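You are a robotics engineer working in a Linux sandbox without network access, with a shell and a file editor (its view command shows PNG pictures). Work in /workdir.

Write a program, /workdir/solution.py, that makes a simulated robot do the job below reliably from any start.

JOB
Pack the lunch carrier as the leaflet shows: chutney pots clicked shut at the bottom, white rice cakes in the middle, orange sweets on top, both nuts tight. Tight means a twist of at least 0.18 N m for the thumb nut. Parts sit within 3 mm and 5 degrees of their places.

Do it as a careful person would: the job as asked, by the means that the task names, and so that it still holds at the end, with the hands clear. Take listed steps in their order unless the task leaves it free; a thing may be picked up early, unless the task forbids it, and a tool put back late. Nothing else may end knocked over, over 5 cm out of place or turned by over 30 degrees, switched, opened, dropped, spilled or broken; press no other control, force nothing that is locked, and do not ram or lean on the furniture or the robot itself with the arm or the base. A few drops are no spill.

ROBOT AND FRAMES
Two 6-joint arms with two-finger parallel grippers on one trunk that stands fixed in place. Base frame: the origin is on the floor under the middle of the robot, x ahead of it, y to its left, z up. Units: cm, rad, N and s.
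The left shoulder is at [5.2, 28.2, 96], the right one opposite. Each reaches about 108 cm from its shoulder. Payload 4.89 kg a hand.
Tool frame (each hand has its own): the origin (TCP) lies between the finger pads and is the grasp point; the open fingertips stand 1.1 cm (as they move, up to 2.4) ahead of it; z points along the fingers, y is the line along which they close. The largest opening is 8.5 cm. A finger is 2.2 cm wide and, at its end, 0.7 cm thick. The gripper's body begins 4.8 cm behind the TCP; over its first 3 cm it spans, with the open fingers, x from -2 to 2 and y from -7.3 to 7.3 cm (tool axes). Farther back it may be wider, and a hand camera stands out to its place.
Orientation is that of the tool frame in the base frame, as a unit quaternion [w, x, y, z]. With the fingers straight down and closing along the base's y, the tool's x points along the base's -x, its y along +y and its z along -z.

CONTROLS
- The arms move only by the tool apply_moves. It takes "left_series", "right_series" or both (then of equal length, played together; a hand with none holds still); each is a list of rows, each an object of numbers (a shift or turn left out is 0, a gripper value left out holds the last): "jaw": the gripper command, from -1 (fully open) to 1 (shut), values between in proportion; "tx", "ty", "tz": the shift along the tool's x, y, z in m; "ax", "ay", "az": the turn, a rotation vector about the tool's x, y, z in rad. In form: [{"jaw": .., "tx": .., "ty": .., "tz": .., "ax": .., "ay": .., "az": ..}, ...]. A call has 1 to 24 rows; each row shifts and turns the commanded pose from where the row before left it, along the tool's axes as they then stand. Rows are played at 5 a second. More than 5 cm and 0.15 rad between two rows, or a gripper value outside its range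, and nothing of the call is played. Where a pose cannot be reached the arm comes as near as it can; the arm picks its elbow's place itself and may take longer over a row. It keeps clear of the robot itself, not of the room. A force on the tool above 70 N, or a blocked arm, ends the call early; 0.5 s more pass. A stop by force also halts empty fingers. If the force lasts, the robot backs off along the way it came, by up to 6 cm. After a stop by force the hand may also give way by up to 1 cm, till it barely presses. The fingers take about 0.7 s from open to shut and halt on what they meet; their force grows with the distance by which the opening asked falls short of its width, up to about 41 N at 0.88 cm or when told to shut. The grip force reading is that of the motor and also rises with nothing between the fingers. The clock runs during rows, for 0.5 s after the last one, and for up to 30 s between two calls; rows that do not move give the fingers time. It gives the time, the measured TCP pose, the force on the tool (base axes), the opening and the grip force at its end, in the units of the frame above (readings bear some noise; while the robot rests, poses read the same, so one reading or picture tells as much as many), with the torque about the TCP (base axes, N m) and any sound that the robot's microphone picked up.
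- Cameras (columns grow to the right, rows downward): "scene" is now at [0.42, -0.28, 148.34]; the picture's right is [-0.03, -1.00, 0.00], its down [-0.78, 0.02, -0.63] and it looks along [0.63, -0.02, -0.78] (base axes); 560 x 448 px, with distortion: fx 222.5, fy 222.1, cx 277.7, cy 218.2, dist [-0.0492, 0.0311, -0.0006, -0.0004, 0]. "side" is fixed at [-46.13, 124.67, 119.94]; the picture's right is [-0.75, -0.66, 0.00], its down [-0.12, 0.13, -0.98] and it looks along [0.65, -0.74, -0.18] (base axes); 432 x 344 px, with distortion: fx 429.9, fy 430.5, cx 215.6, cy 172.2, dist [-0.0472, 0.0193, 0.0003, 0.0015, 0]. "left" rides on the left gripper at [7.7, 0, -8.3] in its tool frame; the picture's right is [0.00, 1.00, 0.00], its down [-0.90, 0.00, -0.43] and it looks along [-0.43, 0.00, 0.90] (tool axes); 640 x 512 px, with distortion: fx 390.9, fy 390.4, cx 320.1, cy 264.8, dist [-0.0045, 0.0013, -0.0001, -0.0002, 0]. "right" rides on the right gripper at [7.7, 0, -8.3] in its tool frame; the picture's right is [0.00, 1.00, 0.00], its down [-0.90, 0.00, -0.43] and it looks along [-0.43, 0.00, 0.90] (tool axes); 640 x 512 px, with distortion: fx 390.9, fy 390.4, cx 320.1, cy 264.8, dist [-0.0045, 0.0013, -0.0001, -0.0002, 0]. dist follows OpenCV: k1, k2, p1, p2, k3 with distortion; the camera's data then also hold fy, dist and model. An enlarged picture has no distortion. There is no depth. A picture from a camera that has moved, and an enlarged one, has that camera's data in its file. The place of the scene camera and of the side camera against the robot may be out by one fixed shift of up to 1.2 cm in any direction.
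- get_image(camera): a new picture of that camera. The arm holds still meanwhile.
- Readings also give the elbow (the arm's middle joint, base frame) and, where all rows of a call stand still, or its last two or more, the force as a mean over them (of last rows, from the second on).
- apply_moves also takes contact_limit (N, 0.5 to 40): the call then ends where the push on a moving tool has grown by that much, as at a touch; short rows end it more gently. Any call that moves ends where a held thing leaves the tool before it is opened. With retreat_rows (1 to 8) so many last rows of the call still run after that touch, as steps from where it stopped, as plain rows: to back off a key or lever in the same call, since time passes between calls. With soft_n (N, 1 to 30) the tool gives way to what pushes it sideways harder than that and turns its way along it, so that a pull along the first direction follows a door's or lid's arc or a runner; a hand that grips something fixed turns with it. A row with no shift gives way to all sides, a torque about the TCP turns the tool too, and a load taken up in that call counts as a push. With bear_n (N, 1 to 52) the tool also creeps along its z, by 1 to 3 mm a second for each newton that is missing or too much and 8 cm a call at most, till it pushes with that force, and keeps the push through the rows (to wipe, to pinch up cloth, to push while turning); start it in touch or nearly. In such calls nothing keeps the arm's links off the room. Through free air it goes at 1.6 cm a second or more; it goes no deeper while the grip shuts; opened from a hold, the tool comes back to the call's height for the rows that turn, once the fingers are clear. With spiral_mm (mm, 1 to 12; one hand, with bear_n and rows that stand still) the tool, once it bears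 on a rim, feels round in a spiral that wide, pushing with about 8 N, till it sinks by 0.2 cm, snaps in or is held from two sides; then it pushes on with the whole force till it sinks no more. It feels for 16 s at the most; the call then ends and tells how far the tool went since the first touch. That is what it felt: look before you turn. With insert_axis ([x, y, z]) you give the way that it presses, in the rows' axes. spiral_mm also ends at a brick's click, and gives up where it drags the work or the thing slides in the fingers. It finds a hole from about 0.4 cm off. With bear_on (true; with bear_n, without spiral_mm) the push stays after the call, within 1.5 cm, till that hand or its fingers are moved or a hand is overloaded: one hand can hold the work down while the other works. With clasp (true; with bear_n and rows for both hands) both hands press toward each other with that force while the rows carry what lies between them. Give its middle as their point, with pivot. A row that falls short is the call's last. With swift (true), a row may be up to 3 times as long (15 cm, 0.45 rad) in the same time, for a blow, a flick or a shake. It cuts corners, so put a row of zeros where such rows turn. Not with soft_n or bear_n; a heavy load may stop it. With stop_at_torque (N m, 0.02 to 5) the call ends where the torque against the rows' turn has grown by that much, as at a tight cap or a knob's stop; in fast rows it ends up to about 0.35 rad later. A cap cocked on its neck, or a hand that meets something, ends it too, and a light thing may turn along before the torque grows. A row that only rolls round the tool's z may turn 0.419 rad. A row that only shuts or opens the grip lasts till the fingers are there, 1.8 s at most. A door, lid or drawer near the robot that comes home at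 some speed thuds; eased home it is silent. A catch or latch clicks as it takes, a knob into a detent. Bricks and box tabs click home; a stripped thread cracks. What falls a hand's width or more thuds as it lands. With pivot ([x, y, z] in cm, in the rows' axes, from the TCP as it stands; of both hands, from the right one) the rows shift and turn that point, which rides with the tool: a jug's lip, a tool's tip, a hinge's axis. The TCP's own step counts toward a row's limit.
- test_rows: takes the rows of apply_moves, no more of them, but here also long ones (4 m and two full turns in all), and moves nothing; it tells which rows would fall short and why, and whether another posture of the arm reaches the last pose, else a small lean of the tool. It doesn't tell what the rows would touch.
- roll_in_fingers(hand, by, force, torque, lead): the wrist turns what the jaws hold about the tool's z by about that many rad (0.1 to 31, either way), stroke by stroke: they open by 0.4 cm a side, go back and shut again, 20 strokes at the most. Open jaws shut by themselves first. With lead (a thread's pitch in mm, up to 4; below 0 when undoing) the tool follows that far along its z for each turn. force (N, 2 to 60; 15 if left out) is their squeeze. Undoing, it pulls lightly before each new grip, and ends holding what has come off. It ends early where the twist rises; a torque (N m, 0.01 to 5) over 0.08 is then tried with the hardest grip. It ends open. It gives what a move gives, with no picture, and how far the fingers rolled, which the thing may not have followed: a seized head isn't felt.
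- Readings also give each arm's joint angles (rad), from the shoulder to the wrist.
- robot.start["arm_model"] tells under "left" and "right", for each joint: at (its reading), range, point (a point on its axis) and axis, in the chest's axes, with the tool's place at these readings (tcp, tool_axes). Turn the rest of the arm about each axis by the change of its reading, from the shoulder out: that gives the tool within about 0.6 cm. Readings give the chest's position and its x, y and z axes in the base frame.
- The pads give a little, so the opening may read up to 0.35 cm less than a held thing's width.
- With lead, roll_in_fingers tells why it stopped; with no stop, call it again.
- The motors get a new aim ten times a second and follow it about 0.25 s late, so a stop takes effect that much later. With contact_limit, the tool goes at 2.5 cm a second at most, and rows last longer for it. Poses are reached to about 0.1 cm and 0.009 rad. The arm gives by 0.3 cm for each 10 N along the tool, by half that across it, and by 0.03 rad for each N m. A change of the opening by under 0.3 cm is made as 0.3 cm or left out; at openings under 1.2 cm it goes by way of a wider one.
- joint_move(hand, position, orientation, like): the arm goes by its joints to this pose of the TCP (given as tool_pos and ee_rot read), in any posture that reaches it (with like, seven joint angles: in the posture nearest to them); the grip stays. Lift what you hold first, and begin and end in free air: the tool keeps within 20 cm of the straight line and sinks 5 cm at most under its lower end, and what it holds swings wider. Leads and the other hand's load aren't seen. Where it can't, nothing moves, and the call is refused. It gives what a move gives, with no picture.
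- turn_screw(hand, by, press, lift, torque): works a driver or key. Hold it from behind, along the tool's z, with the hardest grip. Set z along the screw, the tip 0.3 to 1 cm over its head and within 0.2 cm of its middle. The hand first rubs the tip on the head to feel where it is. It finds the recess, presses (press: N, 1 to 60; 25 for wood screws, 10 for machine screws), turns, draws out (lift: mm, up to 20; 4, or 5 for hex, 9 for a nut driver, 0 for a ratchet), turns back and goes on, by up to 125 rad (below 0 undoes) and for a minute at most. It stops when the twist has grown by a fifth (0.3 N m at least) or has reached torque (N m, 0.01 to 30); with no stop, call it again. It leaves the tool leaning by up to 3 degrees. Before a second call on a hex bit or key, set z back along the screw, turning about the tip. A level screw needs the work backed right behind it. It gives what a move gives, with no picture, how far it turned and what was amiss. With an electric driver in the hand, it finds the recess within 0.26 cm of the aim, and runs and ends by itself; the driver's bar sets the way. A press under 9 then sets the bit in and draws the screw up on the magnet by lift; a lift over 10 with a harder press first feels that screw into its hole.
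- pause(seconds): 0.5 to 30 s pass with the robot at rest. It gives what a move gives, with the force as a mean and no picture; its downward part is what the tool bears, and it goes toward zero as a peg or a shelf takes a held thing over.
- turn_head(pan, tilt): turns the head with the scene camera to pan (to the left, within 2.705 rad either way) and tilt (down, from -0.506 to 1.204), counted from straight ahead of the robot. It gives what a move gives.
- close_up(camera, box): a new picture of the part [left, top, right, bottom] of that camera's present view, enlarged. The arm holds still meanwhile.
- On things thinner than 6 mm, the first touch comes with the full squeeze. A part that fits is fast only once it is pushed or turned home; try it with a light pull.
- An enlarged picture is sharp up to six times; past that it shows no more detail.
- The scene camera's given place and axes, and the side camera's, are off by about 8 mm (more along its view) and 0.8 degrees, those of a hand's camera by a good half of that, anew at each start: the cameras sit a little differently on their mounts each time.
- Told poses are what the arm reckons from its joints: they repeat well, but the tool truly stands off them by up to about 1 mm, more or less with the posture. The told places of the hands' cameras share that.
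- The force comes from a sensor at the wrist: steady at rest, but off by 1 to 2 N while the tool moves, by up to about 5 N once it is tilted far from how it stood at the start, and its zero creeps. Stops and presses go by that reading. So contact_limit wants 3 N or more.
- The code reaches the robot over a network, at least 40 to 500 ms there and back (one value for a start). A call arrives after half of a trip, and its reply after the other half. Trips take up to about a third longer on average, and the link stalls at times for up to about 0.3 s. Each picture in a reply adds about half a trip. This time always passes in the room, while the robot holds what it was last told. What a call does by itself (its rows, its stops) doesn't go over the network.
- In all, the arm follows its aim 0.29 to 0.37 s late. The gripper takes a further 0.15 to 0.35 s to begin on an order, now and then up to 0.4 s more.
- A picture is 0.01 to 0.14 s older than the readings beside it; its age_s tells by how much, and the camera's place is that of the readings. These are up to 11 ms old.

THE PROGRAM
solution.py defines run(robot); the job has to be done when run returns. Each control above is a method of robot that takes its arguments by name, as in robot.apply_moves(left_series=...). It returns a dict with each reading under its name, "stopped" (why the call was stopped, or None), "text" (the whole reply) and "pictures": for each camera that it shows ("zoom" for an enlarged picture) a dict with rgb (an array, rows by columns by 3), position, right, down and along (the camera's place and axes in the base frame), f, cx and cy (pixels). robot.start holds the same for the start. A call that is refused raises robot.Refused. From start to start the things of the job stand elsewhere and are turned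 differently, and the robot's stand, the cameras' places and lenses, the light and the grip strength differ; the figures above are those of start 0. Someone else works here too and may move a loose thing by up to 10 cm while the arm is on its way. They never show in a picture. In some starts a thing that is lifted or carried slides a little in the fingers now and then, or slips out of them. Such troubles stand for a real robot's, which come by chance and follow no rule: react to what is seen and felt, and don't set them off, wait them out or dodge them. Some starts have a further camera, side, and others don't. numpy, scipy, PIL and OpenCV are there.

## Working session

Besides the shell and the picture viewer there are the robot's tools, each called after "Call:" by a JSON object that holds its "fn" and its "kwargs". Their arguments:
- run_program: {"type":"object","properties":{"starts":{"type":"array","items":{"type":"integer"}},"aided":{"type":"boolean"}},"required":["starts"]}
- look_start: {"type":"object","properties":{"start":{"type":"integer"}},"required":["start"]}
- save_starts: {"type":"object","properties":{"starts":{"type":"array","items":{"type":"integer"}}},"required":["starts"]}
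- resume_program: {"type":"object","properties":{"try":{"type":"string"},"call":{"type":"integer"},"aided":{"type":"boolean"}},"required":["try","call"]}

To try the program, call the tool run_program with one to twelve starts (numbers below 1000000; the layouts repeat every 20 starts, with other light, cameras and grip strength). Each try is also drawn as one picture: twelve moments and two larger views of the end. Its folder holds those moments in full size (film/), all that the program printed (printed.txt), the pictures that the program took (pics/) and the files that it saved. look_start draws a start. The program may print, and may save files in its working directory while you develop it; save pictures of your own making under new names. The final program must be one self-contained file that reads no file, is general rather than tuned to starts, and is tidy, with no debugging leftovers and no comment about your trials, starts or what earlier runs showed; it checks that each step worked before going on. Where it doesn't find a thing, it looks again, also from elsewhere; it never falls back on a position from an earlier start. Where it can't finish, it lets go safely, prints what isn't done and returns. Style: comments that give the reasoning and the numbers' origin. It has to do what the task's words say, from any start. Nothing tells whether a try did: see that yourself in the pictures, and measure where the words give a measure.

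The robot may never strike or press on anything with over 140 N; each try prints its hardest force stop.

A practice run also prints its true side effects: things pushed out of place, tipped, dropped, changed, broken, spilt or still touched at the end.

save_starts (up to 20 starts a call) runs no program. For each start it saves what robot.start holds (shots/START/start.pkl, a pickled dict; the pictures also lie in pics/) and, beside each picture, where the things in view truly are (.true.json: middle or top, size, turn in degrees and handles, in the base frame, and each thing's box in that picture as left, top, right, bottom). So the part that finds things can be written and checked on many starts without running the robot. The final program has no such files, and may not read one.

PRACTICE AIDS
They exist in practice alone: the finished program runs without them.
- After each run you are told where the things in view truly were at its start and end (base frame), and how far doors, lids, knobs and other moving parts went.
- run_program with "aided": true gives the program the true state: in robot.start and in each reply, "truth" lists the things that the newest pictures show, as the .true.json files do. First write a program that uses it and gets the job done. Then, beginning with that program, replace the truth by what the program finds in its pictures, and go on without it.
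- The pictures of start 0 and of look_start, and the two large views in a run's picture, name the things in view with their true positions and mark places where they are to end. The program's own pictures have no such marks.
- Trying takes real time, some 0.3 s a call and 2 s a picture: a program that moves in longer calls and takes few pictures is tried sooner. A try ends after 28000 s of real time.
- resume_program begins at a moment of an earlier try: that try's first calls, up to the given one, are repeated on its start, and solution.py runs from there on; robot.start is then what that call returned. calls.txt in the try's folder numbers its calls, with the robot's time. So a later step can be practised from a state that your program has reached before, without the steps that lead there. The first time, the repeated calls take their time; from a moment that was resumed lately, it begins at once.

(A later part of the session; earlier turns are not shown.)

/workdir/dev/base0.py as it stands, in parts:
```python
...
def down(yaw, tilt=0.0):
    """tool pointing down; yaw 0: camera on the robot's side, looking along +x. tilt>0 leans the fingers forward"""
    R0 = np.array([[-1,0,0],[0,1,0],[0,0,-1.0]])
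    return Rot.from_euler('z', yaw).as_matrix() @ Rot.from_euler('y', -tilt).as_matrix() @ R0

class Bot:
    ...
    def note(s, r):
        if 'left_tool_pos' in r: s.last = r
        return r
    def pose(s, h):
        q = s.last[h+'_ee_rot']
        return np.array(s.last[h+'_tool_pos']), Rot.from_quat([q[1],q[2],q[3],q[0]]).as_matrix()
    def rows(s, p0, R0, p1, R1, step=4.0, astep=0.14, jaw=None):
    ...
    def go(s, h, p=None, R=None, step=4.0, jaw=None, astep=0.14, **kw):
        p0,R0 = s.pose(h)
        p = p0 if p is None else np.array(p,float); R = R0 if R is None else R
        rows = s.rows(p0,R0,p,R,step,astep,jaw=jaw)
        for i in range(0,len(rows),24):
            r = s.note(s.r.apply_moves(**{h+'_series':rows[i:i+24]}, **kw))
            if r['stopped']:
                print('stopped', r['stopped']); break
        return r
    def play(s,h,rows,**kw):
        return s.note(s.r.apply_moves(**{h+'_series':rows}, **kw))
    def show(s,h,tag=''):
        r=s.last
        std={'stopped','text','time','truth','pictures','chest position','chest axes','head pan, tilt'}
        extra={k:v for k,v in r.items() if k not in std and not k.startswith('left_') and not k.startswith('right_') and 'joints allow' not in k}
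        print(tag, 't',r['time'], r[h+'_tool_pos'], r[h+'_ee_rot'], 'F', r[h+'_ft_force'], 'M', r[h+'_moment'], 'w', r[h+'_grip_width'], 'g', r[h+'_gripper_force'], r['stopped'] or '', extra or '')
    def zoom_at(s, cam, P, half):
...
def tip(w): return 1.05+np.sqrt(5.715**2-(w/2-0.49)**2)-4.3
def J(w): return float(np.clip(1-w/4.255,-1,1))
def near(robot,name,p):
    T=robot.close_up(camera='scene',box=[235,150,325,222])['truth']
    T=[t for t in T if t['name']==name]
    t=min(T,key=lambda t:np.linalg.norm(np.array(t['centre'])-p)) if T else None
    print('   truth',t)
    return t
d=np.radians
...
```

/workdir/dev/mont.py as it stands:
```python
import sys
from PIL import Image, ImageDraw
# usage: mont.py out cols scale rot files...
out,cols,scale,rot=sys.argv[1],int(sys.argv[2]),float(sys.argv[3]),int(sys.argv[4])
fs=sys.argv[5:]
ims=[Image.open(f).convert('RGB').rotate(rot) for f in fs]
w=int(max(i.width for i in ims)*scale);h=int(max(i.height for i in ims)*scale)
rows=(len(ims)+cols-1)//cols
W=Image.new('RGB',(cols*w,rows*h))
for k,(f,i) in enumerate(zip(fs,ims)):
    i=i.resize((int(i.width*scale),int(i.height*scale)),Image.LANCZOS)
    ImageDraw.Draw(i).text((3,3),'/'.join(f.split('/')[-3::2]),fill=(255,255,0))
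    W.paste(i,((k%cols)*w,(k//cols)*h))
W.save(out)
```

```bash
cd /workdir; head -42 runs/006_start0/printed.txt | cut -c1-330; fs=($(ls runs/006_start0/pics/*right.png)); python3 dev/mont.py tmp/m.png 3 1 0 ${fs[@]:1:26} $(ls runs/006_start0/pics/*zoom.png | tail -1);  tail -1 runs/006_start0/calls.txt
```

```text
above t 17.6 [58.0, -2.1, 77.52] [0.001, 0.0, 1.0, 0.003] F [0.2, 0.0, 0.2] M [0.01, 0.04, 0.0] w 0.0 g 33.1  
stopped stopped in row 14 (right hand): the force on the tool changed by as much as was asked; the commanded pose now lies on the row's line, as far along as the tool got
touch t 21.1 [57.99, -2.09, 76.41] [0.0, 0.0, 1.0, 0.003] F [0.1, 0.0, 0.9] M [0.0, 0.03, 0.01] w 0.0 g 33.0 stopped in row 14 (right hand): the force on the tool changed by as much as was asked; the commanded pose now lies on the row's line, as far along as the tool got {'stopped in row 14 (right hand)': "the force on the tool 
time: 21.1
left_tool_pos: [42.0, 44.98, 112.02]
left_ee_rot: [0.001, 0.0, 1.0, 0.0]
left_ft_force: [-0.1, 0.1, -0.1]
left_moment: [-0.03, -0.01, -0.01]
left_grip_width: 8.51
left_gripper_force: 0.0
left_joint angles: [-0.463, -0.377, 0.0, 1.93, 1.553, 1.571, -0.463]
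left_elbow: [-7.72, 34.4, 135.5]
right_tool_pos: [57.99, -2.09, 76.41]
right_ee_rot: [0.0, 0.0, 1.0, 0.003]
right_ft_force: [0.1, 0.0, 0.9]
right_moment: [0.0, 0.03, 0.01]
right_grip_width: 0.0
right_gripper_force: 33.0
right_joint angles: [0.447, 0.688, 0.0, 1.689, 2.379, 1.567, 0.447]
right_elbow: [29.99, -29.69, 128.9]
right joints allow a turn about the tool's z of: [2.618, -3.491]
chest position: [-0.01, -0.0, 96.01]
chest axes: [[1.0, 0.0, 0.0], [0.0, 1.0, 0.0], [0.0, 0.0, 1.0]]
head pan, tilt: [-0.03, 0.89]
stopped in row 14 (right hand): the force on the tool changed by as much as was asked; the commanded pose now lies on the row's line, as far along as the tool got
rest t 22.5 [57.99, -2.09, 76.41] [0.001, 0.0, 1.0, 0.003] F [0.3, 0.4, 0.8] M [-0.06, 0.05, -0.01] w 0.0 g 32.6  
push t 23.8 [58.0, -2.09, 76.41] [0.001, 0.0, 1.0, 0.003] F [0.2, 0.0, 3.3] M [-0.04, 0.1, 0.01] w 0.0 g 33.1  
push t 25.1 [58.0, -2.08, 76.41] [0.001, 0.0, 1.0, 0.003] F [-0.8, -0.5, 5.4] M [-0.02, 0.07, 0.0] w 0.0 g 33.5  
push t 26.4 [58.0, -2.08, 76.41] [0.001, 0.0, 1.0, 0.003] F [-1.6, -1.0, 7.9] M [-0.04, 0.06, 0.01] w 0.0 g 33.3  
push t 27.7 [58.0, -2.08, 76.41] [0.001, 0.0, 1.0, 0.002] F [-1.8, -1.1, 9.6] M [-0.08, 0.13, 0.0] w 0.0 g 32.9  
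ease t 29.1 [58.0, -2.08, 76.41] [0.001, 0.0, 1.0, 0.003] F [-1.3, -1.1, 7.6] M [-0.02, 0.1, 0.0] w 0.0 g 33.5  
ease t 30.4 [58.0, -2.08, 76.41] [0.001, 0.0, 1.0, 0.003] F [-0.7, -0.2, 5.0] M [-0.08, 0.08, 0.02] w 0.0 g 32.8  
ease t 31.7 [58.0, -2.08, 76.41] [0.001, 0.0, 1.0, 0.003] F [0.0, -0.1, 3.3] M [-0.03, 0.08, 0.02] w 0.0 g 32.9  
ease t 33.0 [57.99, -2.09, 76.41] [0.001, 0.0, 1.0, 0.003] F [0.0, 0.4, 0.7] M [-0.05, 0.0, 0.0] w 0.0 g 33.2  
ease t 34.4 [58.02, -2.06, 76.49] [0.001, 0.0, 1.0, 0.003] F [0.5, 0.1, 0.0] M [0.01, 0.07, -0.01] w 0.0 g 33.0  
ease t 35.7 [58.01, -2.06, 76.6] [0.001, 0.0, 1.0, 0.003] F [-0.3, 0.1, 0.4] M [0.0, -0.03, -0.02] w 0.0 g 32.6  
ease t 37.0 [57.99, -2.07, 76.7] [0.001, 0.0, 1.0, 0.003] F [-0.1, 0.1, 0.0] M [0.01, 0.01, -0.02] w 0.0 g 33.1  
ease t 38.3 [57.99, -2.07, 76.8] [0.001, 0.0, 1.0, 0.003] F [-0.4, 0.3, 0.0] M [-0.01, -0.05, -0.01] w 0.0 g 32.9  
at t 45.3 [62.45, -19.05, 78.38] [0.002, -0.371, 0.928, 0.0] F [0.0, 0.2, 0.1] M [-0.01, 0.03, 0.01] w 2.48 g 0.0  
shut t 48.6 [62.45, -19.06, 78.38] [0.002, -0.371, 0.928, 0.0] F [0.2, 0.2, 0.7] M [-0.03, 0.14, 0.0] w 0.43 g 37.7  
   truth {'name': 'lunch tin', 'centre': [58.3, -14.7, 76.2], 'size': [16.8, 12.4, 4.4], 'yaw': 44.0, 'tilt': 0, 'foot_top_z': [74.0, 78.4]}
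lift t 52.9 [62.52, -19.04, 94.41] [0.002, -0.371, 0.928, -0.001] F [0.1, 0.3, -0.7] M [-0.07, -0.02, -0.01] w 0.43 g 37.8  
46 57.9 s close_up
```

View /workdir/tmp/m.png

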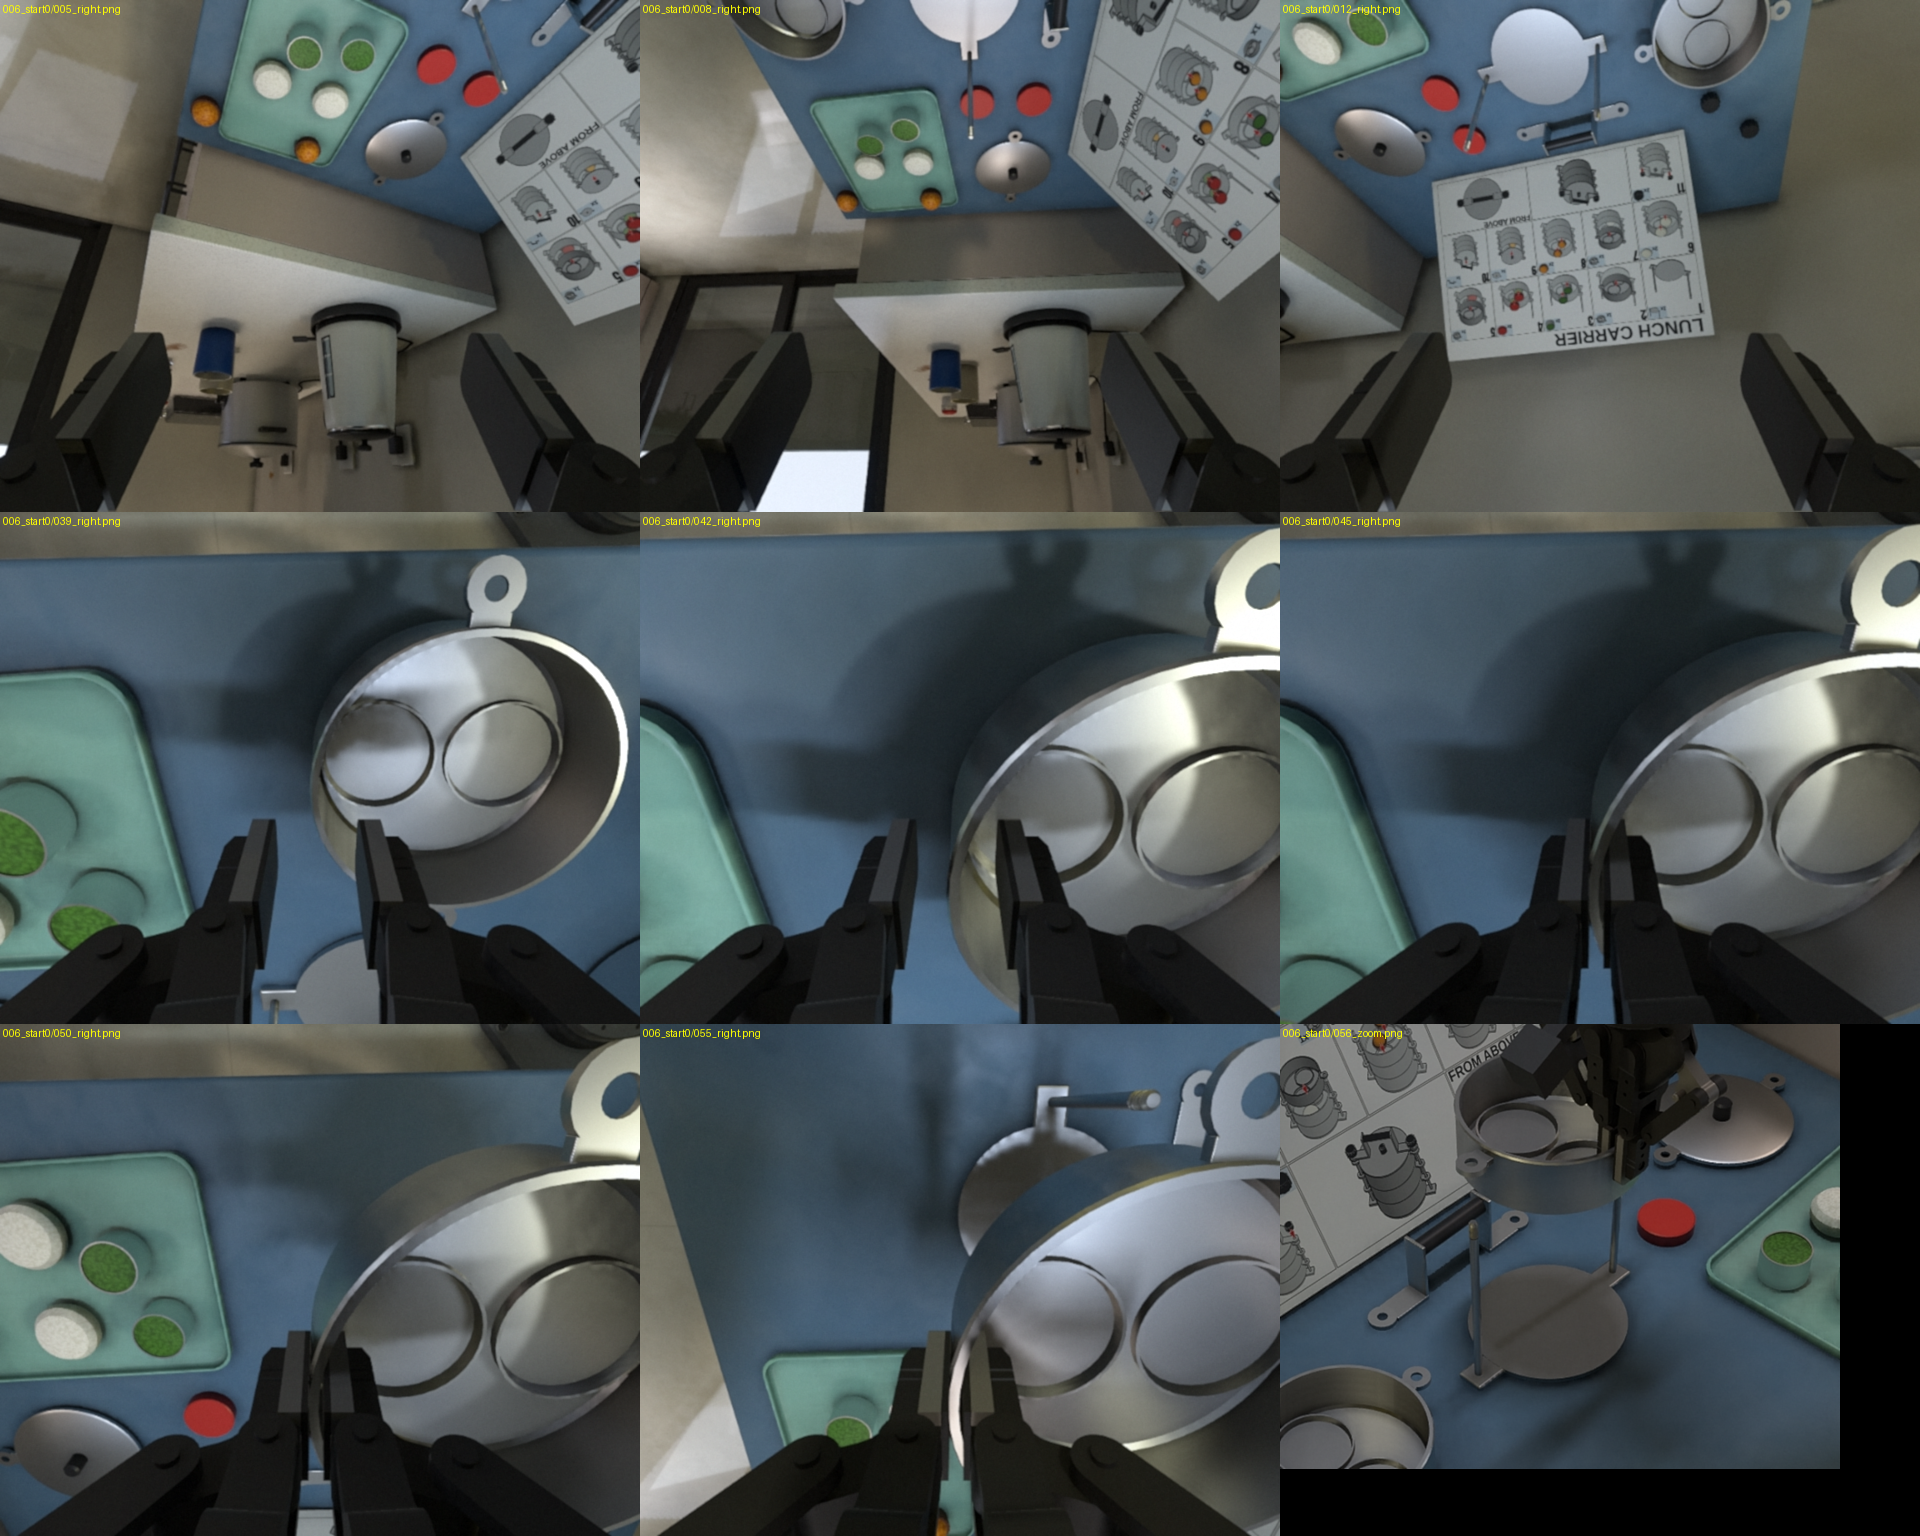

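```bash
cd /workdir; python3 - <<'EOF'
import re
s=open('dev/base0.py').read()
s=s.replace("and 'joints allow' not in k}","and 'joints allow' not in k and 'stopped' not in k}").replace("r['stopped'] or ''","(r['stopped'] or '')[:70]").replace("print('stopped', r['stopped']); break","break")
s=s.replace("print('   truth',t)","print('   truth',t and (t['name'],t['centre'],t['yaw'],t['tilt'],t['foot_top_z']))")
s+='''
def fine(b,h,p,R,n=2):
    for i in range(n):
        b.go(h,p,R)
        q,Q=b.pose(h); print('   fine',(q-p).round(2),Rot.from_matrix(Q@R.T).as_rotvec().round(4))
'''
open('dev/base0.py','w').write(s)
EOF
cat dev/base0.py > solution.py; cat >> solution.py <<'EOF'
def run(robot):
    b=Bot(robot); h='right'
    b.note(robot.pause(seconds=0.5))
    F=np.array([72.53,-3.21,74]); fy=d(-44.46)
    R=down(fy); g=F-6.0*R[:,1]; v=R[:,1]
    b.go(h,g+Z*16.6,R,step=1); fine(b,h,g+Z*16.6,R,3); robot.get_image(camera=h)
    b.go(h,g+Z*14.5,R,step=.2,contact_limit=4); b.show(h,'thread'); robot.get_image(camera=h)
    b.go(h,g+Z*4.5,R,step=.5,contact_limit=5); b.show(h,'down'); near(robot,'lunch tin',F)
    b.play(h,[{'jaw':J(1.6)}]); b.go(h,g+Z*20,R); near(robot,'lunch tin',F);near(robot,'carrier frame',F)
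    Rp=down(fy+np.pi/2)
    for P,s,yaw in [([75.05,-27.25,74.4],1,90),([77.41,-21.55,74.4],-1,-45)]:
        P=np.array(P); R=down(d(yaw)); off=Z*(1.0+tip(4))
        b.go(h,P+Z*19,R,jaw=J(5.2)); b.go(h,P+off+4*Z,R); b.play(h,[{}]);robot.get_image(camera=h)
        b.go(h,P+off,R,step=1); fine(b,h,P+off,R,1)
        b.play(h,[{'jaw':J(3.7)}]); b.play(h,[{}]*2);b.show(h,'shut')
        b.go(h,P+Z*21,R,step=3); robot.get_image(camera=h)
        Q=F+s*3.0*v
        b.go(h,Q+Z*21,Rp,step=3); b.go(h,Q+Z*9,Rp,step=3); fine(b,h,Q+Z*9,Rp,1); robot.get_image(camera=h)
        b.go(h,Q+off+0.3*Z,Rp,step=.3,contact_limit=4); b.show(h,'set')
        b.play(h,[{'jaw':J(4.7)}]); b.go(h,Q+Z*21,Rp); near(robot,'chutney pot',Q)
    for P,s,yaw in [([83.3,-13,74],1,45),([88.9,-7.6,74],-1,45)]:
        P=np.array(P); R=down(d(yaw)); off=Z*(.25+tip(4.5))
        b.go(h,P+Z*21,R,jaw=J(5.8)); b.go(h,P+off+4*Z,R); b.play(h,[{}]);robot.get_image(camera=h)
        b.go(h,P+off,R,step=1); fine(b,h,P+off,R,1)
        b.play(h,[{'jaw':J(4.0)}]); b.play(h,[{}]*2);b.show(h,'shut')
        b.go(h,P+Z*21,R,step=3)
        Q=F+s*3.0*v
        b.go(h,Q+Z*21,Rp,step=3); b.go(h,Q+Z*9,Rp,step=3); fine(b,h,Q+Z*9,Rp,1); robot.get_image(camera=h)
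        b.go(h,Q+off+2*Z,Rp,step=.2,contact_limit=4); b.show(h,'set'); near(robot,'pot lid',Q)
        for i in range(8):
            r=b.play(h,[{'tz':.001},{'tz':.001},{}]); b.show(h,'press')
            if 'click' in r['text']: print(r['text'][-200:]); break
        near(robot,'pot lid',Q)
        b.play(h,[{'tz':-0.0004*b.last[h+'_ft_force'][2]}]); b.show(h,'ease')
        b.play(h,[{'jaw':J(5.2)}]); b.go(h,Q+Z*21,Rp); near(robot,'pot lid',Q)
    robot.get_image(camera=h)
EOF
```

```text
(no output)
```

Call:
{"fn": "resume_program", "kwargs": {"try": "006_start0", "call": 46, "aided": true}}

```text
start 0: the program ran to its end; ended at 202 s after 107 calls; force stops 0; side effects: none; picture: runs/007_start0/film.png
truly, at the start (base frame, cm): carrier frame middle [72.5, -3.2, 81.5], turned -44.0 degrees; lunch tin middle [58.4, -14.7, 76.2], turned 44.0 degrees; lunch tin middle [45.0, -0.1, 76.2], turned -42.0 degrees; lunch tin middle [58.4, 11.1, 76.2], turned -41.0 degrees; carrier lid middle [96.8, -18.9, 75.2], turned -46.0 degrees; carrier handle middle [78.7, 4.2, 76.6], turned -43.0 degrees; chutney pot middle [75.0, -27.2, 75.7], turned -43.0 degrees; rice cake middle [77.8, -32.8, 75.6], turned 138.0 degrees; sweet ball middle [79.2, -43.6, 75.6], turned 32.0 degrees; chutney pot middle [77.4, -21.5, 75.7], turned 138.0 degrees; rice cake middle [83.2, -26.8, 75.6], turned 138.0 degrees; sweet ball middle [90.2, -32.8, 76.0], turned -122.0 degrees; pot lid middle [83.3, -13.0, 74.6], turned 128.0 degrees; thumb nut middle [66.0, 26.7, 74.9], turned -93.0 degrees; pot lid middle [88.9, -7.6, 74.6], turned 161.0 degrees; thumb nut middle [65.8, 18.8, 74.9], turned 71.0 degrees
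truly, at the end (base frame, cm): carrier frame middle [72.5, -3.2, 81.5], turned -44.0 degrees; lunch tin middle [72.7, -3.2, 76.8], turned -44.0 degrees; lunch tin middle [45.0, -0.1, 76.2], turned -42.0 degrees; lunch tin middle [58.4, 11.1, 76.2], turned -41.0 degrees; carrier lid middle [96.8, -18.9, 75.2], turned -46.0 degrees; carrier handle middle [78.7, 4.2, 76.6], turned -43.0 degrees; chutney pot middle [74.6, -1.1, 76.3], turned -89.0 degrees; rice cake middle [77.8, -32.8, 75.6], turned 138.0 degrees; sweet ball middle [79.2, -43.6, 75.6], turned 32.0 degrees; chutney pot middle [70.4, -5.4, 76.3], turned -132.0 degrees; rice cake middle [83.2, -26.8, 75.6], turned 138.0 degrees; sweet ball middle [90.2, -32.8, 76.0], turned -122.0 degrees; pot lid middle [74.6, -1.1, 77.4], turned 124.0 degrees; thumb nut middle [66.0, 26.7, 74.9], turned -93.0 degrees; pot lid middle [70.4, -5.4, 77.5], turned 160.0 degrees; thumb nut middle [65.8, 18.8, 74.9], turned 71.0 degrees
, 0.02] w 4.59 g 22.6  {'heard': 'snap'}
press t 155.6 [74.73, -1.0, 79.16] [0.001, -0.388, 0.922, 0.0] F [-1.0, -1.6, 14.5] M [0.0, 0.09, 0.07] w 4.59 g 22.8  
press t 156.9 [74.75, -1.01, 78.94] [0.002, -0.388, 0.922, 0.001] F [-0.9, 1.1, 14.7] M [-0.03, 0.06, 0.08] w 4.55 g 21.4  
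press t 158.2 [74.74, -0.99, 78.7] [0.002, -0.388, 0.922, 0.001] F [-1.0, 0.8, 13.9] M [0.03, -0.01, 0.04] w 4.55 g 20.3  
press t 159.5 [74.75, -1.0, 78.69] [0.002, -0.387, 0.922, 0.001] F [-2.2, 0.5, 17.4] M [-0.02, -0.01, 0.03] w 4.55 g 19.1  
   truth ('pot lid', [74.7, -1.0, 77.4], 124.0, 0, [76.8, 78.0])
ease t 160.8 [74.65, -1.06, 78.69] [0.002, -0.387, 0.922, 0.001] F [0.1, 0.5, 4.1] M [-0.03, -0.03, 0.0] w 4.52 g 20.2  
   truth ('pot lid', [74.6, -1.1, 77.4], 124.0, 0, [76.8, 78.0])
   fine [ 0.03 -0.03 -0.01] [ 0.0074  0.0031 -0.0084]
shut t 173.9 [88.93, -7.63, 76.48] [0.005, -0.379, 0.925, 0.002] F [-0.3, 0.0, 1.9] M [0.04, 0.01, 0.01] w 4.65 g 23.3  
   fine [ 0.04 -0.02 -0.05] [ 0.004  0.006 -0.   ]
set t 185.9 [70.43, -5.36, 79.4] [-0.001, -0.387, 0.922, 0.001] F [0.3, -0.1, 1.2] M [0.04, 0.07, 0.01] w 4.65 g 23.4 stopped in row 21 (right hand): the force on the tool changed by as mu 
   truth ('pot lid', [70.4, -5.4, 77.5], 162.0, 0, [76.9, 78.2])
press t 187.5 [70.46, -5.35, 79.39] [-0.001, -0.387, 0.922, 0.002] F [-0.1, -0.1, 4.0] M [0.01, 0.01, 0.01] w 4.65 g 23.0  
press t 188.8 [70.46, -5.33, 79.37] [0.001, -0.387, 0.922, 0.001] F [0.4, -0.4, 8.0] M [0.02, -0.01, 0.0] w 4.65 g 24.3  
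press t 190.2 [70.5, -5.33, 79.36] [0.001, -0.387, 0.922, 0.001] F [-2.0, -0.8, 12.0] M [-0.04, 0.07, 0.01] w 4.65 g 23.8  
press t 191.5 [70.51, -5.31, 79.34] [0.001, -0.387, 0.922, 0.002] F [-1.5, -1.2, 15.5] M [-0.02, 0.05, 0.01] w 4.65 g 23.1  
press t 192.8 [70.51, -5.32, 79.24] [0.002, -0.387, 0.922, 0.002] F [-0.5, 0.1, 16.0] M [0.02, 0.11, 0.02] w 4.65 g 23.8  
press t 194.2 [70.55, -5.31, 79.02] [0.002, -0.387, 0.922, 0.002] F [-1.1, 0.8, 15.6] M [-0.05, 0.06, 0.01] w 4.59 g 23.7  
press t 195.5 [70.57, -5.3, 78.7] [0.001, -0.387, 0.922, 0.002] F [-1.2, 0.0, 15.4] M [-0.07, 0.0, 0.0] w 4.59 g 22.4  
press t 196.8 [70.58, -5.29, 78.54] [0.001, -0.387, 0.922, 0.002] F [-0.8, 0.8, 14.9] M [-0.04, 0.03, 0.0] w 4.59 g 22.0  
   truth ('pot lid', [70.5, -5.4, 77.5], 160.0, 0, [76.9, 78.1])
ease t 198.0 [70.47, -5.36, 78.53] [0.0, -0.387, 0.922, 0.001] F [0.9, 1.3, 5.1] M [-0.03, -0.04, -0.01] w 4.59 g 21.8  
   truth ('pot lid', [70.4, -5.4, 77.5], 160.0, 0, [76.9, 78.1])
```

```bash
cd /workdir; R=$(ls -d runs/* | tail -1); echo $R; cat $R/printed.txt | cut -c1-200 | head -30; fs=($(ls $R/pics/*right.png)); python3 dev/mont.py tmp/m.png 4 .75 0 ${fs[@]: -12};  tail -1 $R/calls.txt
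```

```text
runs/007_start0
   fine [ 0.   -0.08 -0.01] [ 0.0011 -0.0026  0.0009]
   fine [ 0.    0.02 -0.02] [-0.0008 -0.0019  0.0027]
   fine [0.02 0.04 0.01] [-0.0007  0.0089 -0.0081]
thread t 66.6 [68.35, -7.48, 88.54] [-0.002, 0.377, 0.926, 0.003] F [0.8, 0.0, -1.5] M [-0.03, 0.18, 0.0] w 0.43 g 38.0  
down t 71.8 [68.41, -7.5, 78.97] [0.003, 0.378, 0.926, -0.001] F [-0.4, 0.1, 0.7] M [0.0, -0.02, -0.02] w 0.43 g 37.4 stopped in row 21 (right hand): the force on the tool changed by as mu 
   truth ('lunch tin', [72.6, -3.2, 76.8], -44.0, 0, [74.6, 79.0])
   truth ('lunch tin', [72.6, -3.2, 76.8], -44.0, 0, [74.6, 79.0])
   truth ('carrier frame', [72.5, -3.2, 81.5], -44.0, 0, [74.0, 88.9])
   fine [0.06 0.01 0.05] [ 0.0028  0.0028 -0.0014]
shut t 87.0 [75.12, -27.24, 77.72] [0.003, -0.707, 0.708, -0.001] F [0.0, 0.2, 2.8] M [-0.01, 0.04, -0.01] w 3.99 g 18.7  
   fine [-0.02  0.01  0.  ] [-0.0071  0.0014  0.0045]
set t 98.9 [74.67, -1.05, 78.31] [0.0, -0.389, 0.921, 0.001] F [-0.5, 0.6, 0.7] M [-0.04, -0.02, 0.01] w 3.99 g 18.2 stopped in row 19 (right hand): the force on the tool changed by as mu 
   truth ('chutney pot', [74.7, -1.0, 76.3], -87.0, 0, [75.0, 77.7])
   fine [0.03 0.09 0.02] [ 0.0037 -0.0015 -0.0031]
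shut t 112.6 [77.47, -21.47, 77.7] [-0.002, 0.384, 0.923, -0.004] F [-0.2, 0.0, -0.3] M [0.02, -0.03, 0.0] w 3.99 g 18.5  
   fine [-0.03 -0.04  0.02] [-0.0011 -0.0026 -0.0026]
set t 124.9 [70.46, -5.41, 78.3] [-0.003, -0.386, 0.923, 0.002] F [-0.1, 0.4, 0.1] M [0.02, 0.02, 0.0] w 3.99 g 18.4 stopped in row 19 (right hand): the force on the tool changed by as mu 
   truth ('chutney pot', [70.4, -5.4, 76.3], -131.0, 0, [75.0, 77.7])
   fine [ 0.01  0.07 -0.01] [ 0.0008 -0.0018  0.0005]
shut t 137.4 [83.31, -12.93, 76.43] [0.001, -0.383, 0.924, 0.0] F [0.0, 0.0, 0.0] M [0.01, 0.02, 0.0] w 4.59 g 21.8  
   fine [-0.02  0.06 -0.01] [-0.0015  0.0037 -0.    ]
set t 148.8 [74.64, -1.05, 79.4] [-0.001, -0.387, 0.922, 0.0] F [0.3, 0.4, 1.6] M [-0.01, 0.05, 0.01] w 4.59 g 22.0 stopped in row 20 (right hand): the force on the tool changed by as mu 
   truth ('pot lid', [74.6, -1.1, 77.5], 129.0, 0, [76.9, 78.1])
press t 150.3 [74.67, -1.04, 79.39] [0.0, -0.387, 0.922, 0.001] F [-0.2, 0.2, 4.1] M [0.0, 0.01, 0.01] w 4.59 g 21.7  
press t 151.6 [74.65, -1.01, 79.38] [0.001, -0.387, 0.922, 0.0] F [0.5, 0.5, 8.2] M [-0.07, 0.06, 0.02] w 4.59 g 22.5  
press t 152.9 [74.71, -0.99, 79.34] [0.001, -0.387, 0.922, 0.0] F [0.3, 1.0, 11.7] M [0.02, 0.06, 0.01] w 4.59 g 22.2  
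press t 154.3 [74.69, -1.01, 79.22] [0.001, -0.387, 0.922, 0.0] F [-1.0, -1.3, 13.4] M [-0.05, 0.13, 0.02] w 4.59 g 22.6  {'heard': 'snap'}
press t 155.6 [74.73, -1.0, 79.16] [0.001, -0.388, 0.922, 0.0] F [-1.0, -1.6, 14.5] M [0.0, 0.09, 0.07] w 4.59 g 22.8  
press t 156.9 [74.75, -1.01, 78.94] [0.002, -0.388, 0.922, 0.001] F [-0.9, 1.1, 14.7] M [-0.03, 0.06, 0.08] w 4.55 g 21.4  
press t 158.2 [74.74, -0.99, 78.7] [0.002, -0.388, 0.922, 0.001] F [-1.0, 0.8, 13.9] M [0.03, -0.01, 0.04] w 4.55 g 20.3  
153 201.8 s get_image
```

View /workdir/tmp/m.png

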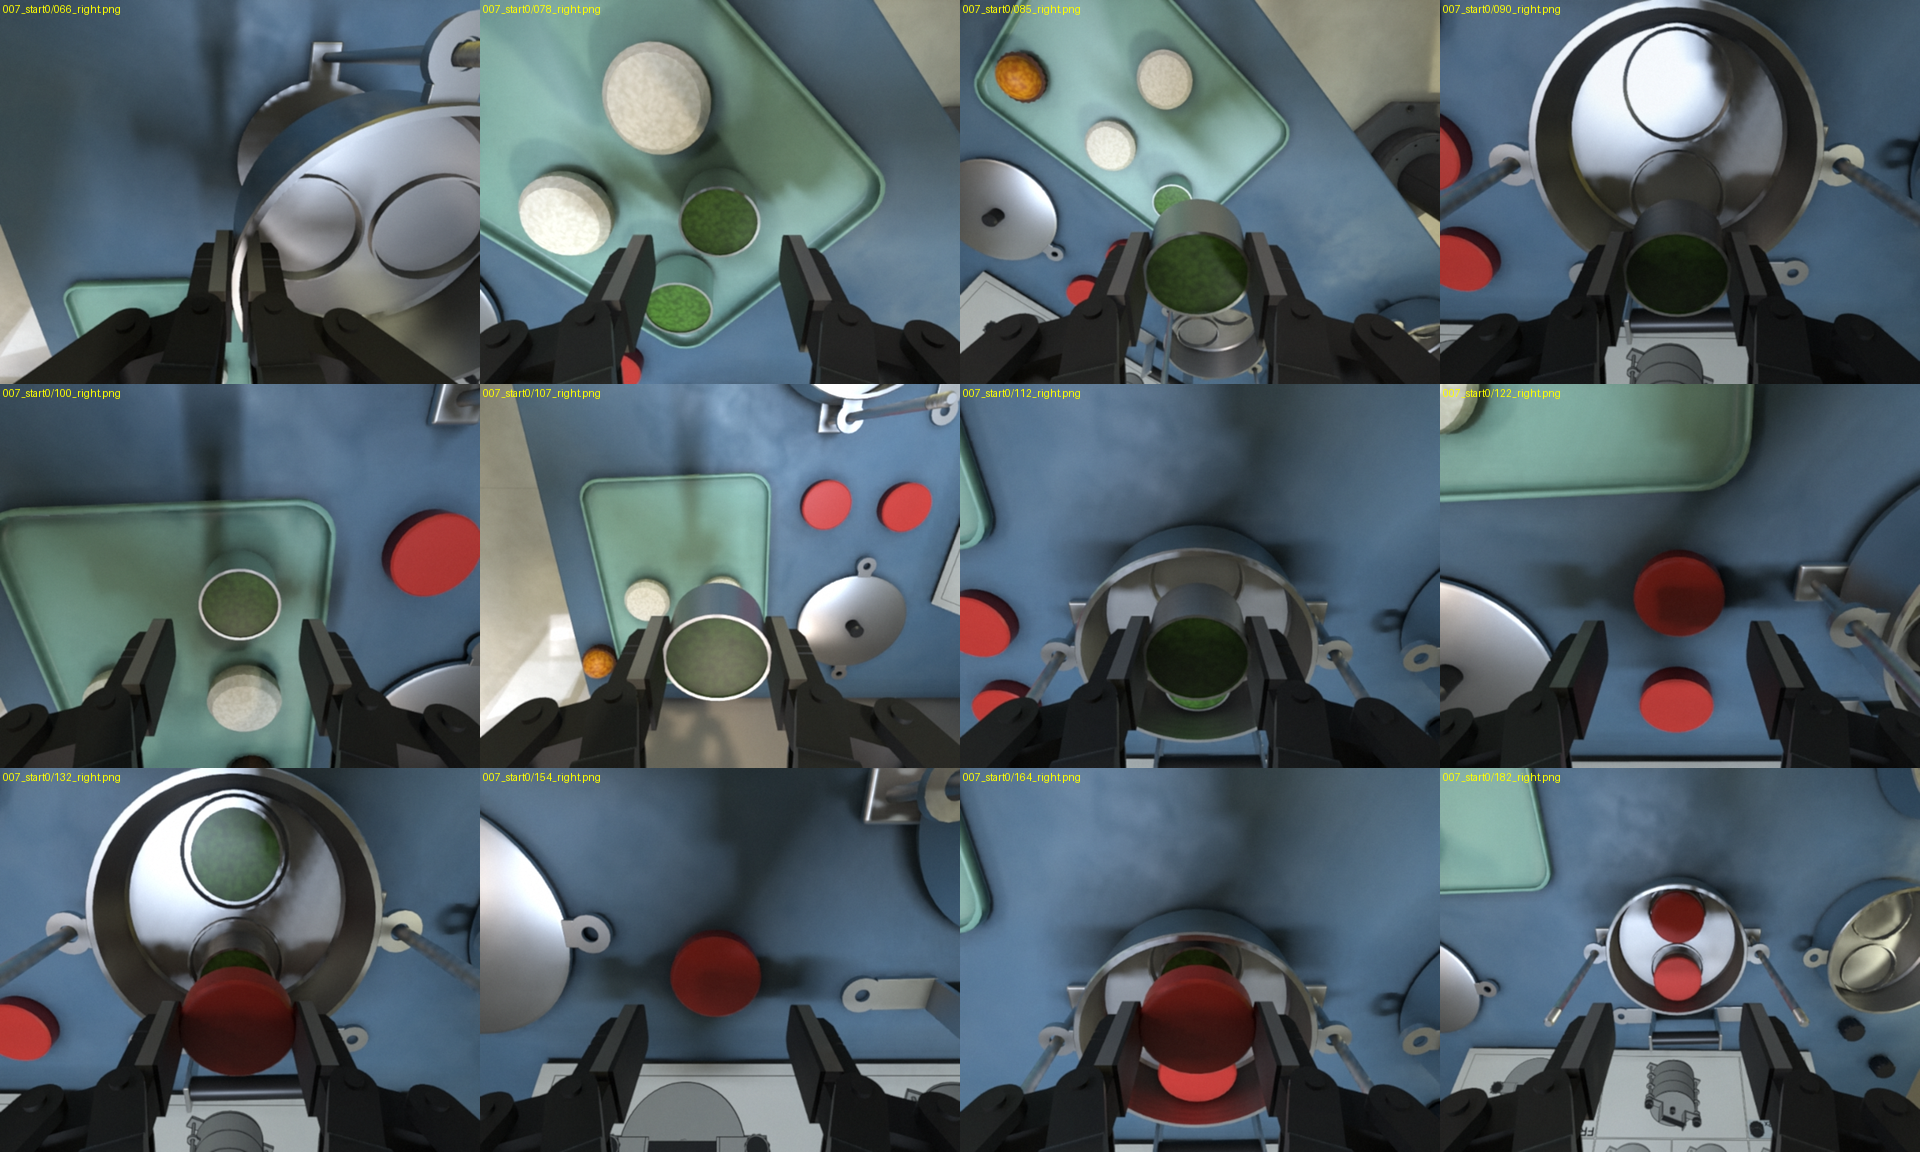

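```bash
cd /workdir; cat dev/base0.py > solution.py; cat >> solution.py <<'EOF'
def run(robot):
    b=Bot(robot); h='right'
    C=list(b.pose(h))
    def mv(dp,rv=(0,0,0),tag='',extra=0,**kw):
        p=C[0]+dp; R=Rot.from_rotvec(rv).as_matrix()@C[1]
        r=b.play(h,b.rows(C[0],C[1],p,R,**kw)+[{}]*extra); C[:]=p,R
        q,Q=b.pose(h); print(tag,dp,rv,'t',r['time'],(q-p).round(2),(Rot.from_matrix(Q@R.T).as_rotvec()*1000).round(0))
    mv([10,20,0],(0,0,.7))
    for i in range(3): mv([0,0,0])
    for i in range(3): mv([0,0,0],extra=10)
    for i in range(4): mv([0.03,0,0])
    for i in range(4): mv([-0.03,0,0])
    for i in range(3): mv([0,0.1,0])
    for i in range(3): mv([0,0,0],(0,0,.003))
    for i in range(3): mv([0,0,0],(0,0,-.003))
    for i in range(3): mv([0,0,0],(0,.003,0))
    for i in range(3): mv([0,0,0],(0,-.003,0))
    for i in range(4): mv([0,0,-.3])
    for i in range(4): mv([0,0,-1],step=.2)
    for i in range(3):
        mv([0,0,5]); mv([0,0,-5])
    for i in range(3):
        mv([5,5,0]); mv([-5,-5,0])
EOF
```

```text
(no output)
```

Call:
{"fn": "run_program", "kwargs": {"starts": [0], "aided": true}}

```text
start 0: the program ran to its end; ended at 61 s after 50 calls; force stops 0; side effects: none; picture: runs/008_start0/film.png
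truly, at the start (base frame, cm): carrier frame middle [72.5, -3.2, 81.5], turned -44.0 degrees; lunch tin middle [58.4, -14.7, 76.2], turned 44.0 degrees; lunch tin middle [45.0, -0.1, 76.2], turned -42.0 degrees; lunch tin middle [58.4, 11.1, 76.2], turned -41.0 degrees; carrier lid middle [96.8, -18.9, 75.2], turned -46.0 degrees; carrier handle middle [78.7, 4.2, 76.6], turned -43.0 degrees; chutney pot middle [75.0, -27.2, 75.7], turned -43.0 degrees; rice cake middle [77.8, -32.8, 75.6], turned 138.0 degrees; sweet ball middle [79.2, -43.6, 75.6], turned 32.0 degrees; chutney pot middle [77.4, -21.5, 75.7], turned 138.0 degrees; rice cake middle [83.2, -26.8, 75.6], turned 138.0 degrees; sweet ball middle [90.2, -32.8, 76.0], turned -122.0 degrees; pot lid middle [83.3, -13.0, 74.6], turned 128.0 degrees; thumb nut middle [66.0, 26.7, 74.9], turned -93.0 degrees; pot lid middle [88.9, -7.6, 74.6], turned 161.0 degrees; thumb nut middle [65.8, 18.8, 74.9], turned 71.0 degrees
truly, at the end (base frame, cm): carrier frame middle [72.5, -3.2, 81.5], turned -44.0 degrees; lunch tin middle [58.4, -14.7, 76.2], turned 44.0 degrees; lunch tin middle [45.0, -0.1, 76.2], turned -42.0 degrees; lunch tin middle [58.4, 11.1, 76.2], turned -41.0 degrees; carrier lid middle [96.8, -18.9, 75.2], turned -46.0 degrees; carrier handle middle [78.7, 4.2, 76.6], turned -43.0 degrees; chutney pot middle [75.0, -27.2, 75.7], turned -43.0 degrees; rice cake middle [77.8, -32.8, 75.6], turned 138.0 degrees; sweet ball middle [79.2, -43.6, 75.6], turned 32.0 degrees; chutney pot middle [77.4, -21.5, 75.7], turned 138.0 degrees; rice cake middle [83.2, -26.8, 75.6], turned 138.0 degrees; sweet ball middle [90.2, -32.8, 76.0], turned -122.0 degrees; pot lid middle [83.3, -13.0, 74.6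], turned 128.0 degrees; thumb nut middle [66.0, 26.7, 74.9], turned -93.0 degrees; pot lid middle [88.9, -7.6, 74.6], turned 161.0 degrees; thumb nut middle [65.8, 18.8, 74.9], turned 71.0 degrees
0, 0) t 19.8 [-0.05 -0.01 -0.05] [-4.  1. -2.]
 [-0.03, 0, 0] (0, 0, 0) t 20.7 [-0.02 -0.01 -0.05] [-4.  1. -2.]
 [-0.03, 0, 0] (0, 0, 0) t 21.6 [ 0.01 -0.01 -0.05] [-4.  1. -2.]
 [-0.03, 0, 0] (0, 0, 0) t 22.5 [-0.05  0.01 -0.06] [-4.  1. -2.]
 [0, 0.1, 0] (0, 0, 0) t 23.4 [-0.03  0.02 -0.06] [-4.  1. -2.]
 [0, 0.1, 0] (0, 0, 0) t 24.4 [-0.04  0.02 -0.07] [-4.  1. -2.]
 [0, 0.1, 0] (0, 0, 0) t 25.3 [-0.04  0.04 -0.05] [-4.  1. -2.]
 [0, 0, 0] (0, 0, 0.003) t 26.2 [-0.04  0.03 -0.05] [-4.  1. -5.]
 [0, 0, 0] (0, 0, 0.003) t 27.1 [-0.04  0.04 -0.05] [-3.  1.  0.]
 [0, 0, 0] (0, 0, 0.003) t 28.0 [-0.04  0.04 -0.05] [-3.  1. -3.]
 [0, 0, 0] (0, 0, -0.003) t 28.9 [-0.04  0.04 -0.05] [-3.  1.  0.]
 [0, 0, 0] (0, 0, -0.003) t 29.9 [-0.04  0.04 -0.05] [-3.  1.  3.]
 [0, 0, 0] (0, 0, -0.003) t 30.8 [-0.04  0.04 -0.05] [-3.  1. -2.]
 [0, 0, 0] (0, 0.003, 0) t 31.8 [-0.05  0.04 -0.05] [-3. -2. -2.]
 [0, 0, 0] (0, 0.003, 0) t 32.7 [-0.04  0.04 -0.05] [-3. -5. -2.]
 [0, 0, 0] (0, 0.003, 0) t 33.6 [-0.05  0.04 -0.01] [-4.  2. -2.]
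 [0, 0, 0] (0, -0.003, 0) t 34.5 [-0.05  0.04 -0.02] [-4.  5. -2.]
 [0, 0, 0] (0, -0.003, 0) t 35.4 [-0.06  0.04 -0.02] [-3. -2. -2.]
 [0, 0, 0] (0, -0.003, 0) t 36.4 [-0.06  0.04 -0.02] [-3.  1. -2.]
 [0, 0, -0.3] (0, 0, 0) t 37.3 [-0.06  0.04 -0.04] [-5.  2. -2.]
 [0, 0, -0.3] (0, 0, 0) t 38.2 [-0.05  0.03  0.03] [-3.  1. -2.]
 [0, 0, -0.3] (0, 0, 0) t 39.1 [-0.05  0.01  0.01] [-3.  1. -2.]
 [0, 0, -0.3] (0, 0, 0) t 40.0 [-0.08  0.04 -0.02] [-3.  1. -2.]
 [0, 0, -1] (0, 0, 0) t 41.8 [-0.04  0.01  0.01] [-3.  1. -2.]
 [0, 0, -1] (0, 0, 0) t 43.5 [-0.04  0.04 -0.05] [-5.  2. -2.]
 [0, 0, -1] (0, 0, 0) t 45.2 [-0.04  0.04  0.01] [-5.  2. -2.]
 [0, 0, -1] (0, 0, 0) t 46.9 [-0.01  0.07 -0.02] [-3.  1. -2.]
 [0, 0, 5] (0, 0, 0) t 48.0 [-0.07  0.03 -0.01] [-3.  1. -2.]
 [0, 0, -5] (0, 0, 0) t 49.2 [-0.03  0.07 -0.04] [-3.  1. -2.]
 [0, 0, 5] (0, 0, 0) t 50.3 [-0.06  0.04 -0.01] [-3.  1. -2.]
 [0, 0, -5] (0, 0, 0) t 51.4 [-0.04  0.05  0.01] [-3.  1. -2.]
 [0, 0, 5] (0, 0, 0) t 52.5 [-0.06  0.05 -0.06] [-3.  1. -2.]
 [0, 0, -5] (0, 0, 0) t 53.6 [-0.02  0.08  0.02] [-3.  1. -2.]
 [5, 5, 0] (0, 0, 0) t 54.8 [-0.04  0.06  0.  ] [-6.  4. -2.]
 [-5, -5, 0] (0, 0, 0) t 55.9 [-0.04  0.   -0.01] [ 3. -3. -0.]
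 [5, 5, 0] (0, 0, 0) t 57.0 [-0.05  0.05  0.04] [-3.  1. -0.]
 [-5, -5, 0] (0, 0, 0) t 58.1 [-0.03 -0.01 -0.04] [ 1. -2. -0.]
 [5, 5, 0] (0, 0, 0) t 59.2 [-0.11  0.03  0.02] [-3.  1. -0.]
 [-5, -5, 0] (0, 0, 0) t 61.2 [ 0.05  0.08 -0.04] [-2. -1. -0.]
```

```bash
cd /workdir; R=$(ls -d runs/* | tail -1); head -30 $R/printed.txt
```

```text
 [10, 20, 0] (0, 0, 0.7) t 2.7 [-0.05 -0.06  0.06] [-4.  1. -2.]
 [0, 0, 0] (0, 0, 0) t 4.5 [-0.01  0.   -0.05] [-5.  2. -2.]
 [0, 0, 0] (0, 0, 0) t 5.4 [-0.02  0.   -0.04] [-4.  1. -2.]
 [0, 0, 0] (0, 0, 0) t 6.3 [-0.02  0.   -0.04] [-4.  1. -2.]
 [0, 0, 0] (0, 0, 0) t 9.2 [-0.02  0.   -0.04] [-4.  1. -2.]
 [0, 0, 0] (0, 0, 0) t 12.2 [-0.02  0.   -0.04] [-4.  1. -2.]
 [0, 0, 0] (0, 0, 0) t 15.1 [-0.02  0.   -0.04] [-4.  1. -2.]
 [0.03, 0, 0] (0, 0, 0) t 16.1 [-0.05  0.   -0.04] [-4.  1. -2.]
 [0.03, 0, 0] (0, 0, 0) t 17.0 [-0.02 -0.01 -0.06] [-4.  1. -2.]
 [0.03, 0, 0] (0, 0, 0) t 17.9 [-0.05 -0.01 -0.05] [-4.  1. -2.]
 [0.03, 0, 0] (0, 0, 0) t 18.8 [-0.08 -0.01 -0.05] [-4.  1. -2.]
 [-0.03, 0, 0] (0, 0, 0) t 19.8 [-0.05 -0.01 -0.05] [-4.  1. -2.]
 [-0.03, 0, 0] (0, 0, 0) t 20.7 [-0.02 -0.01 -0.05] [-4.  1. -2.]
 [-0.03, 0, 0] (0, 0, 0) t 21.6 [ 0.01 -0.01 -0.05] [-4.  1. -2.]
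 [-0.03, 0, 0] (0, 0, 0) t 22.5 [-0.05  0.01 -0.06] [-4.  1. -2.]
 [0, 0.1, 0] (0, 0, 0) t 23.4 [-0.03  0.02 -0.06] [-4.  1. -2.]
 [0, 0.1, 0] (0, 0, 0) t 24.4 [-0.04  0.02 -0.07] [-4.  1. -2.]
 [0, 0.1, 0] (0, 0, 0) t 25.3 [-0.04  0.04 -0.05] [-4.  1. -2.]
 [0, 0, 0] (0, 0, 0.003) t 26.2 [-0.04  0.03 -0.05] [-4.  1. -5.]
 [0, 0, 0] (0, 0, 0.003) t 27.1 [-0.04  0.04 -0.05] [-3.  1.  0.]
 [0, 0, 0] (0, 0, 0.003) t 28.0 [-0.04  0.04 -0.05] [-3.  1. -3.]
 [0, 0, 0] (0, 0, -0.003) t 28.9 [-0.04  0.04 -0.05] [-3.  1.  0.]
 [0, 0, 0] (0, 0, -0.003) t 29.9 [-0.04  0.04 -0.05] [-3.  1.  3.]
 [0, 0, 0] (0, 0, -0.003) t 30.8 [-0.04  0.04 -0.05] [-3.  1. -2.]
 [0, 0, 0] (0, 0.003, 0) t 31.8 [-0.05  0.04 -0.05] [-3. -2. -2.]
 [0, 0, 0] (0, 0.003, 0) t 32.7 [-0.04  0.04 -0.05] [-3. -5. -2.]
 [0, 0, 0] (0, 0.003, 0) t 33.6 [-0.05  0.04 -0.01] [-4.  2. -2.]
 [0, 0, 0] (0, -0.003, 0) t 34.5 [-0.05  0.04 -0.02] [-4.  5. -2.]
 [0, 0, 0] (0, -0.003, 0) t 35.4 [-0.06  0.04 -0.02] [-3. -2. -2.]
 [0, 0, 0] (0, -0.003, 0) t 36.4 [-0.06  0.04 -0.02] [-3.  1. -2.]
```

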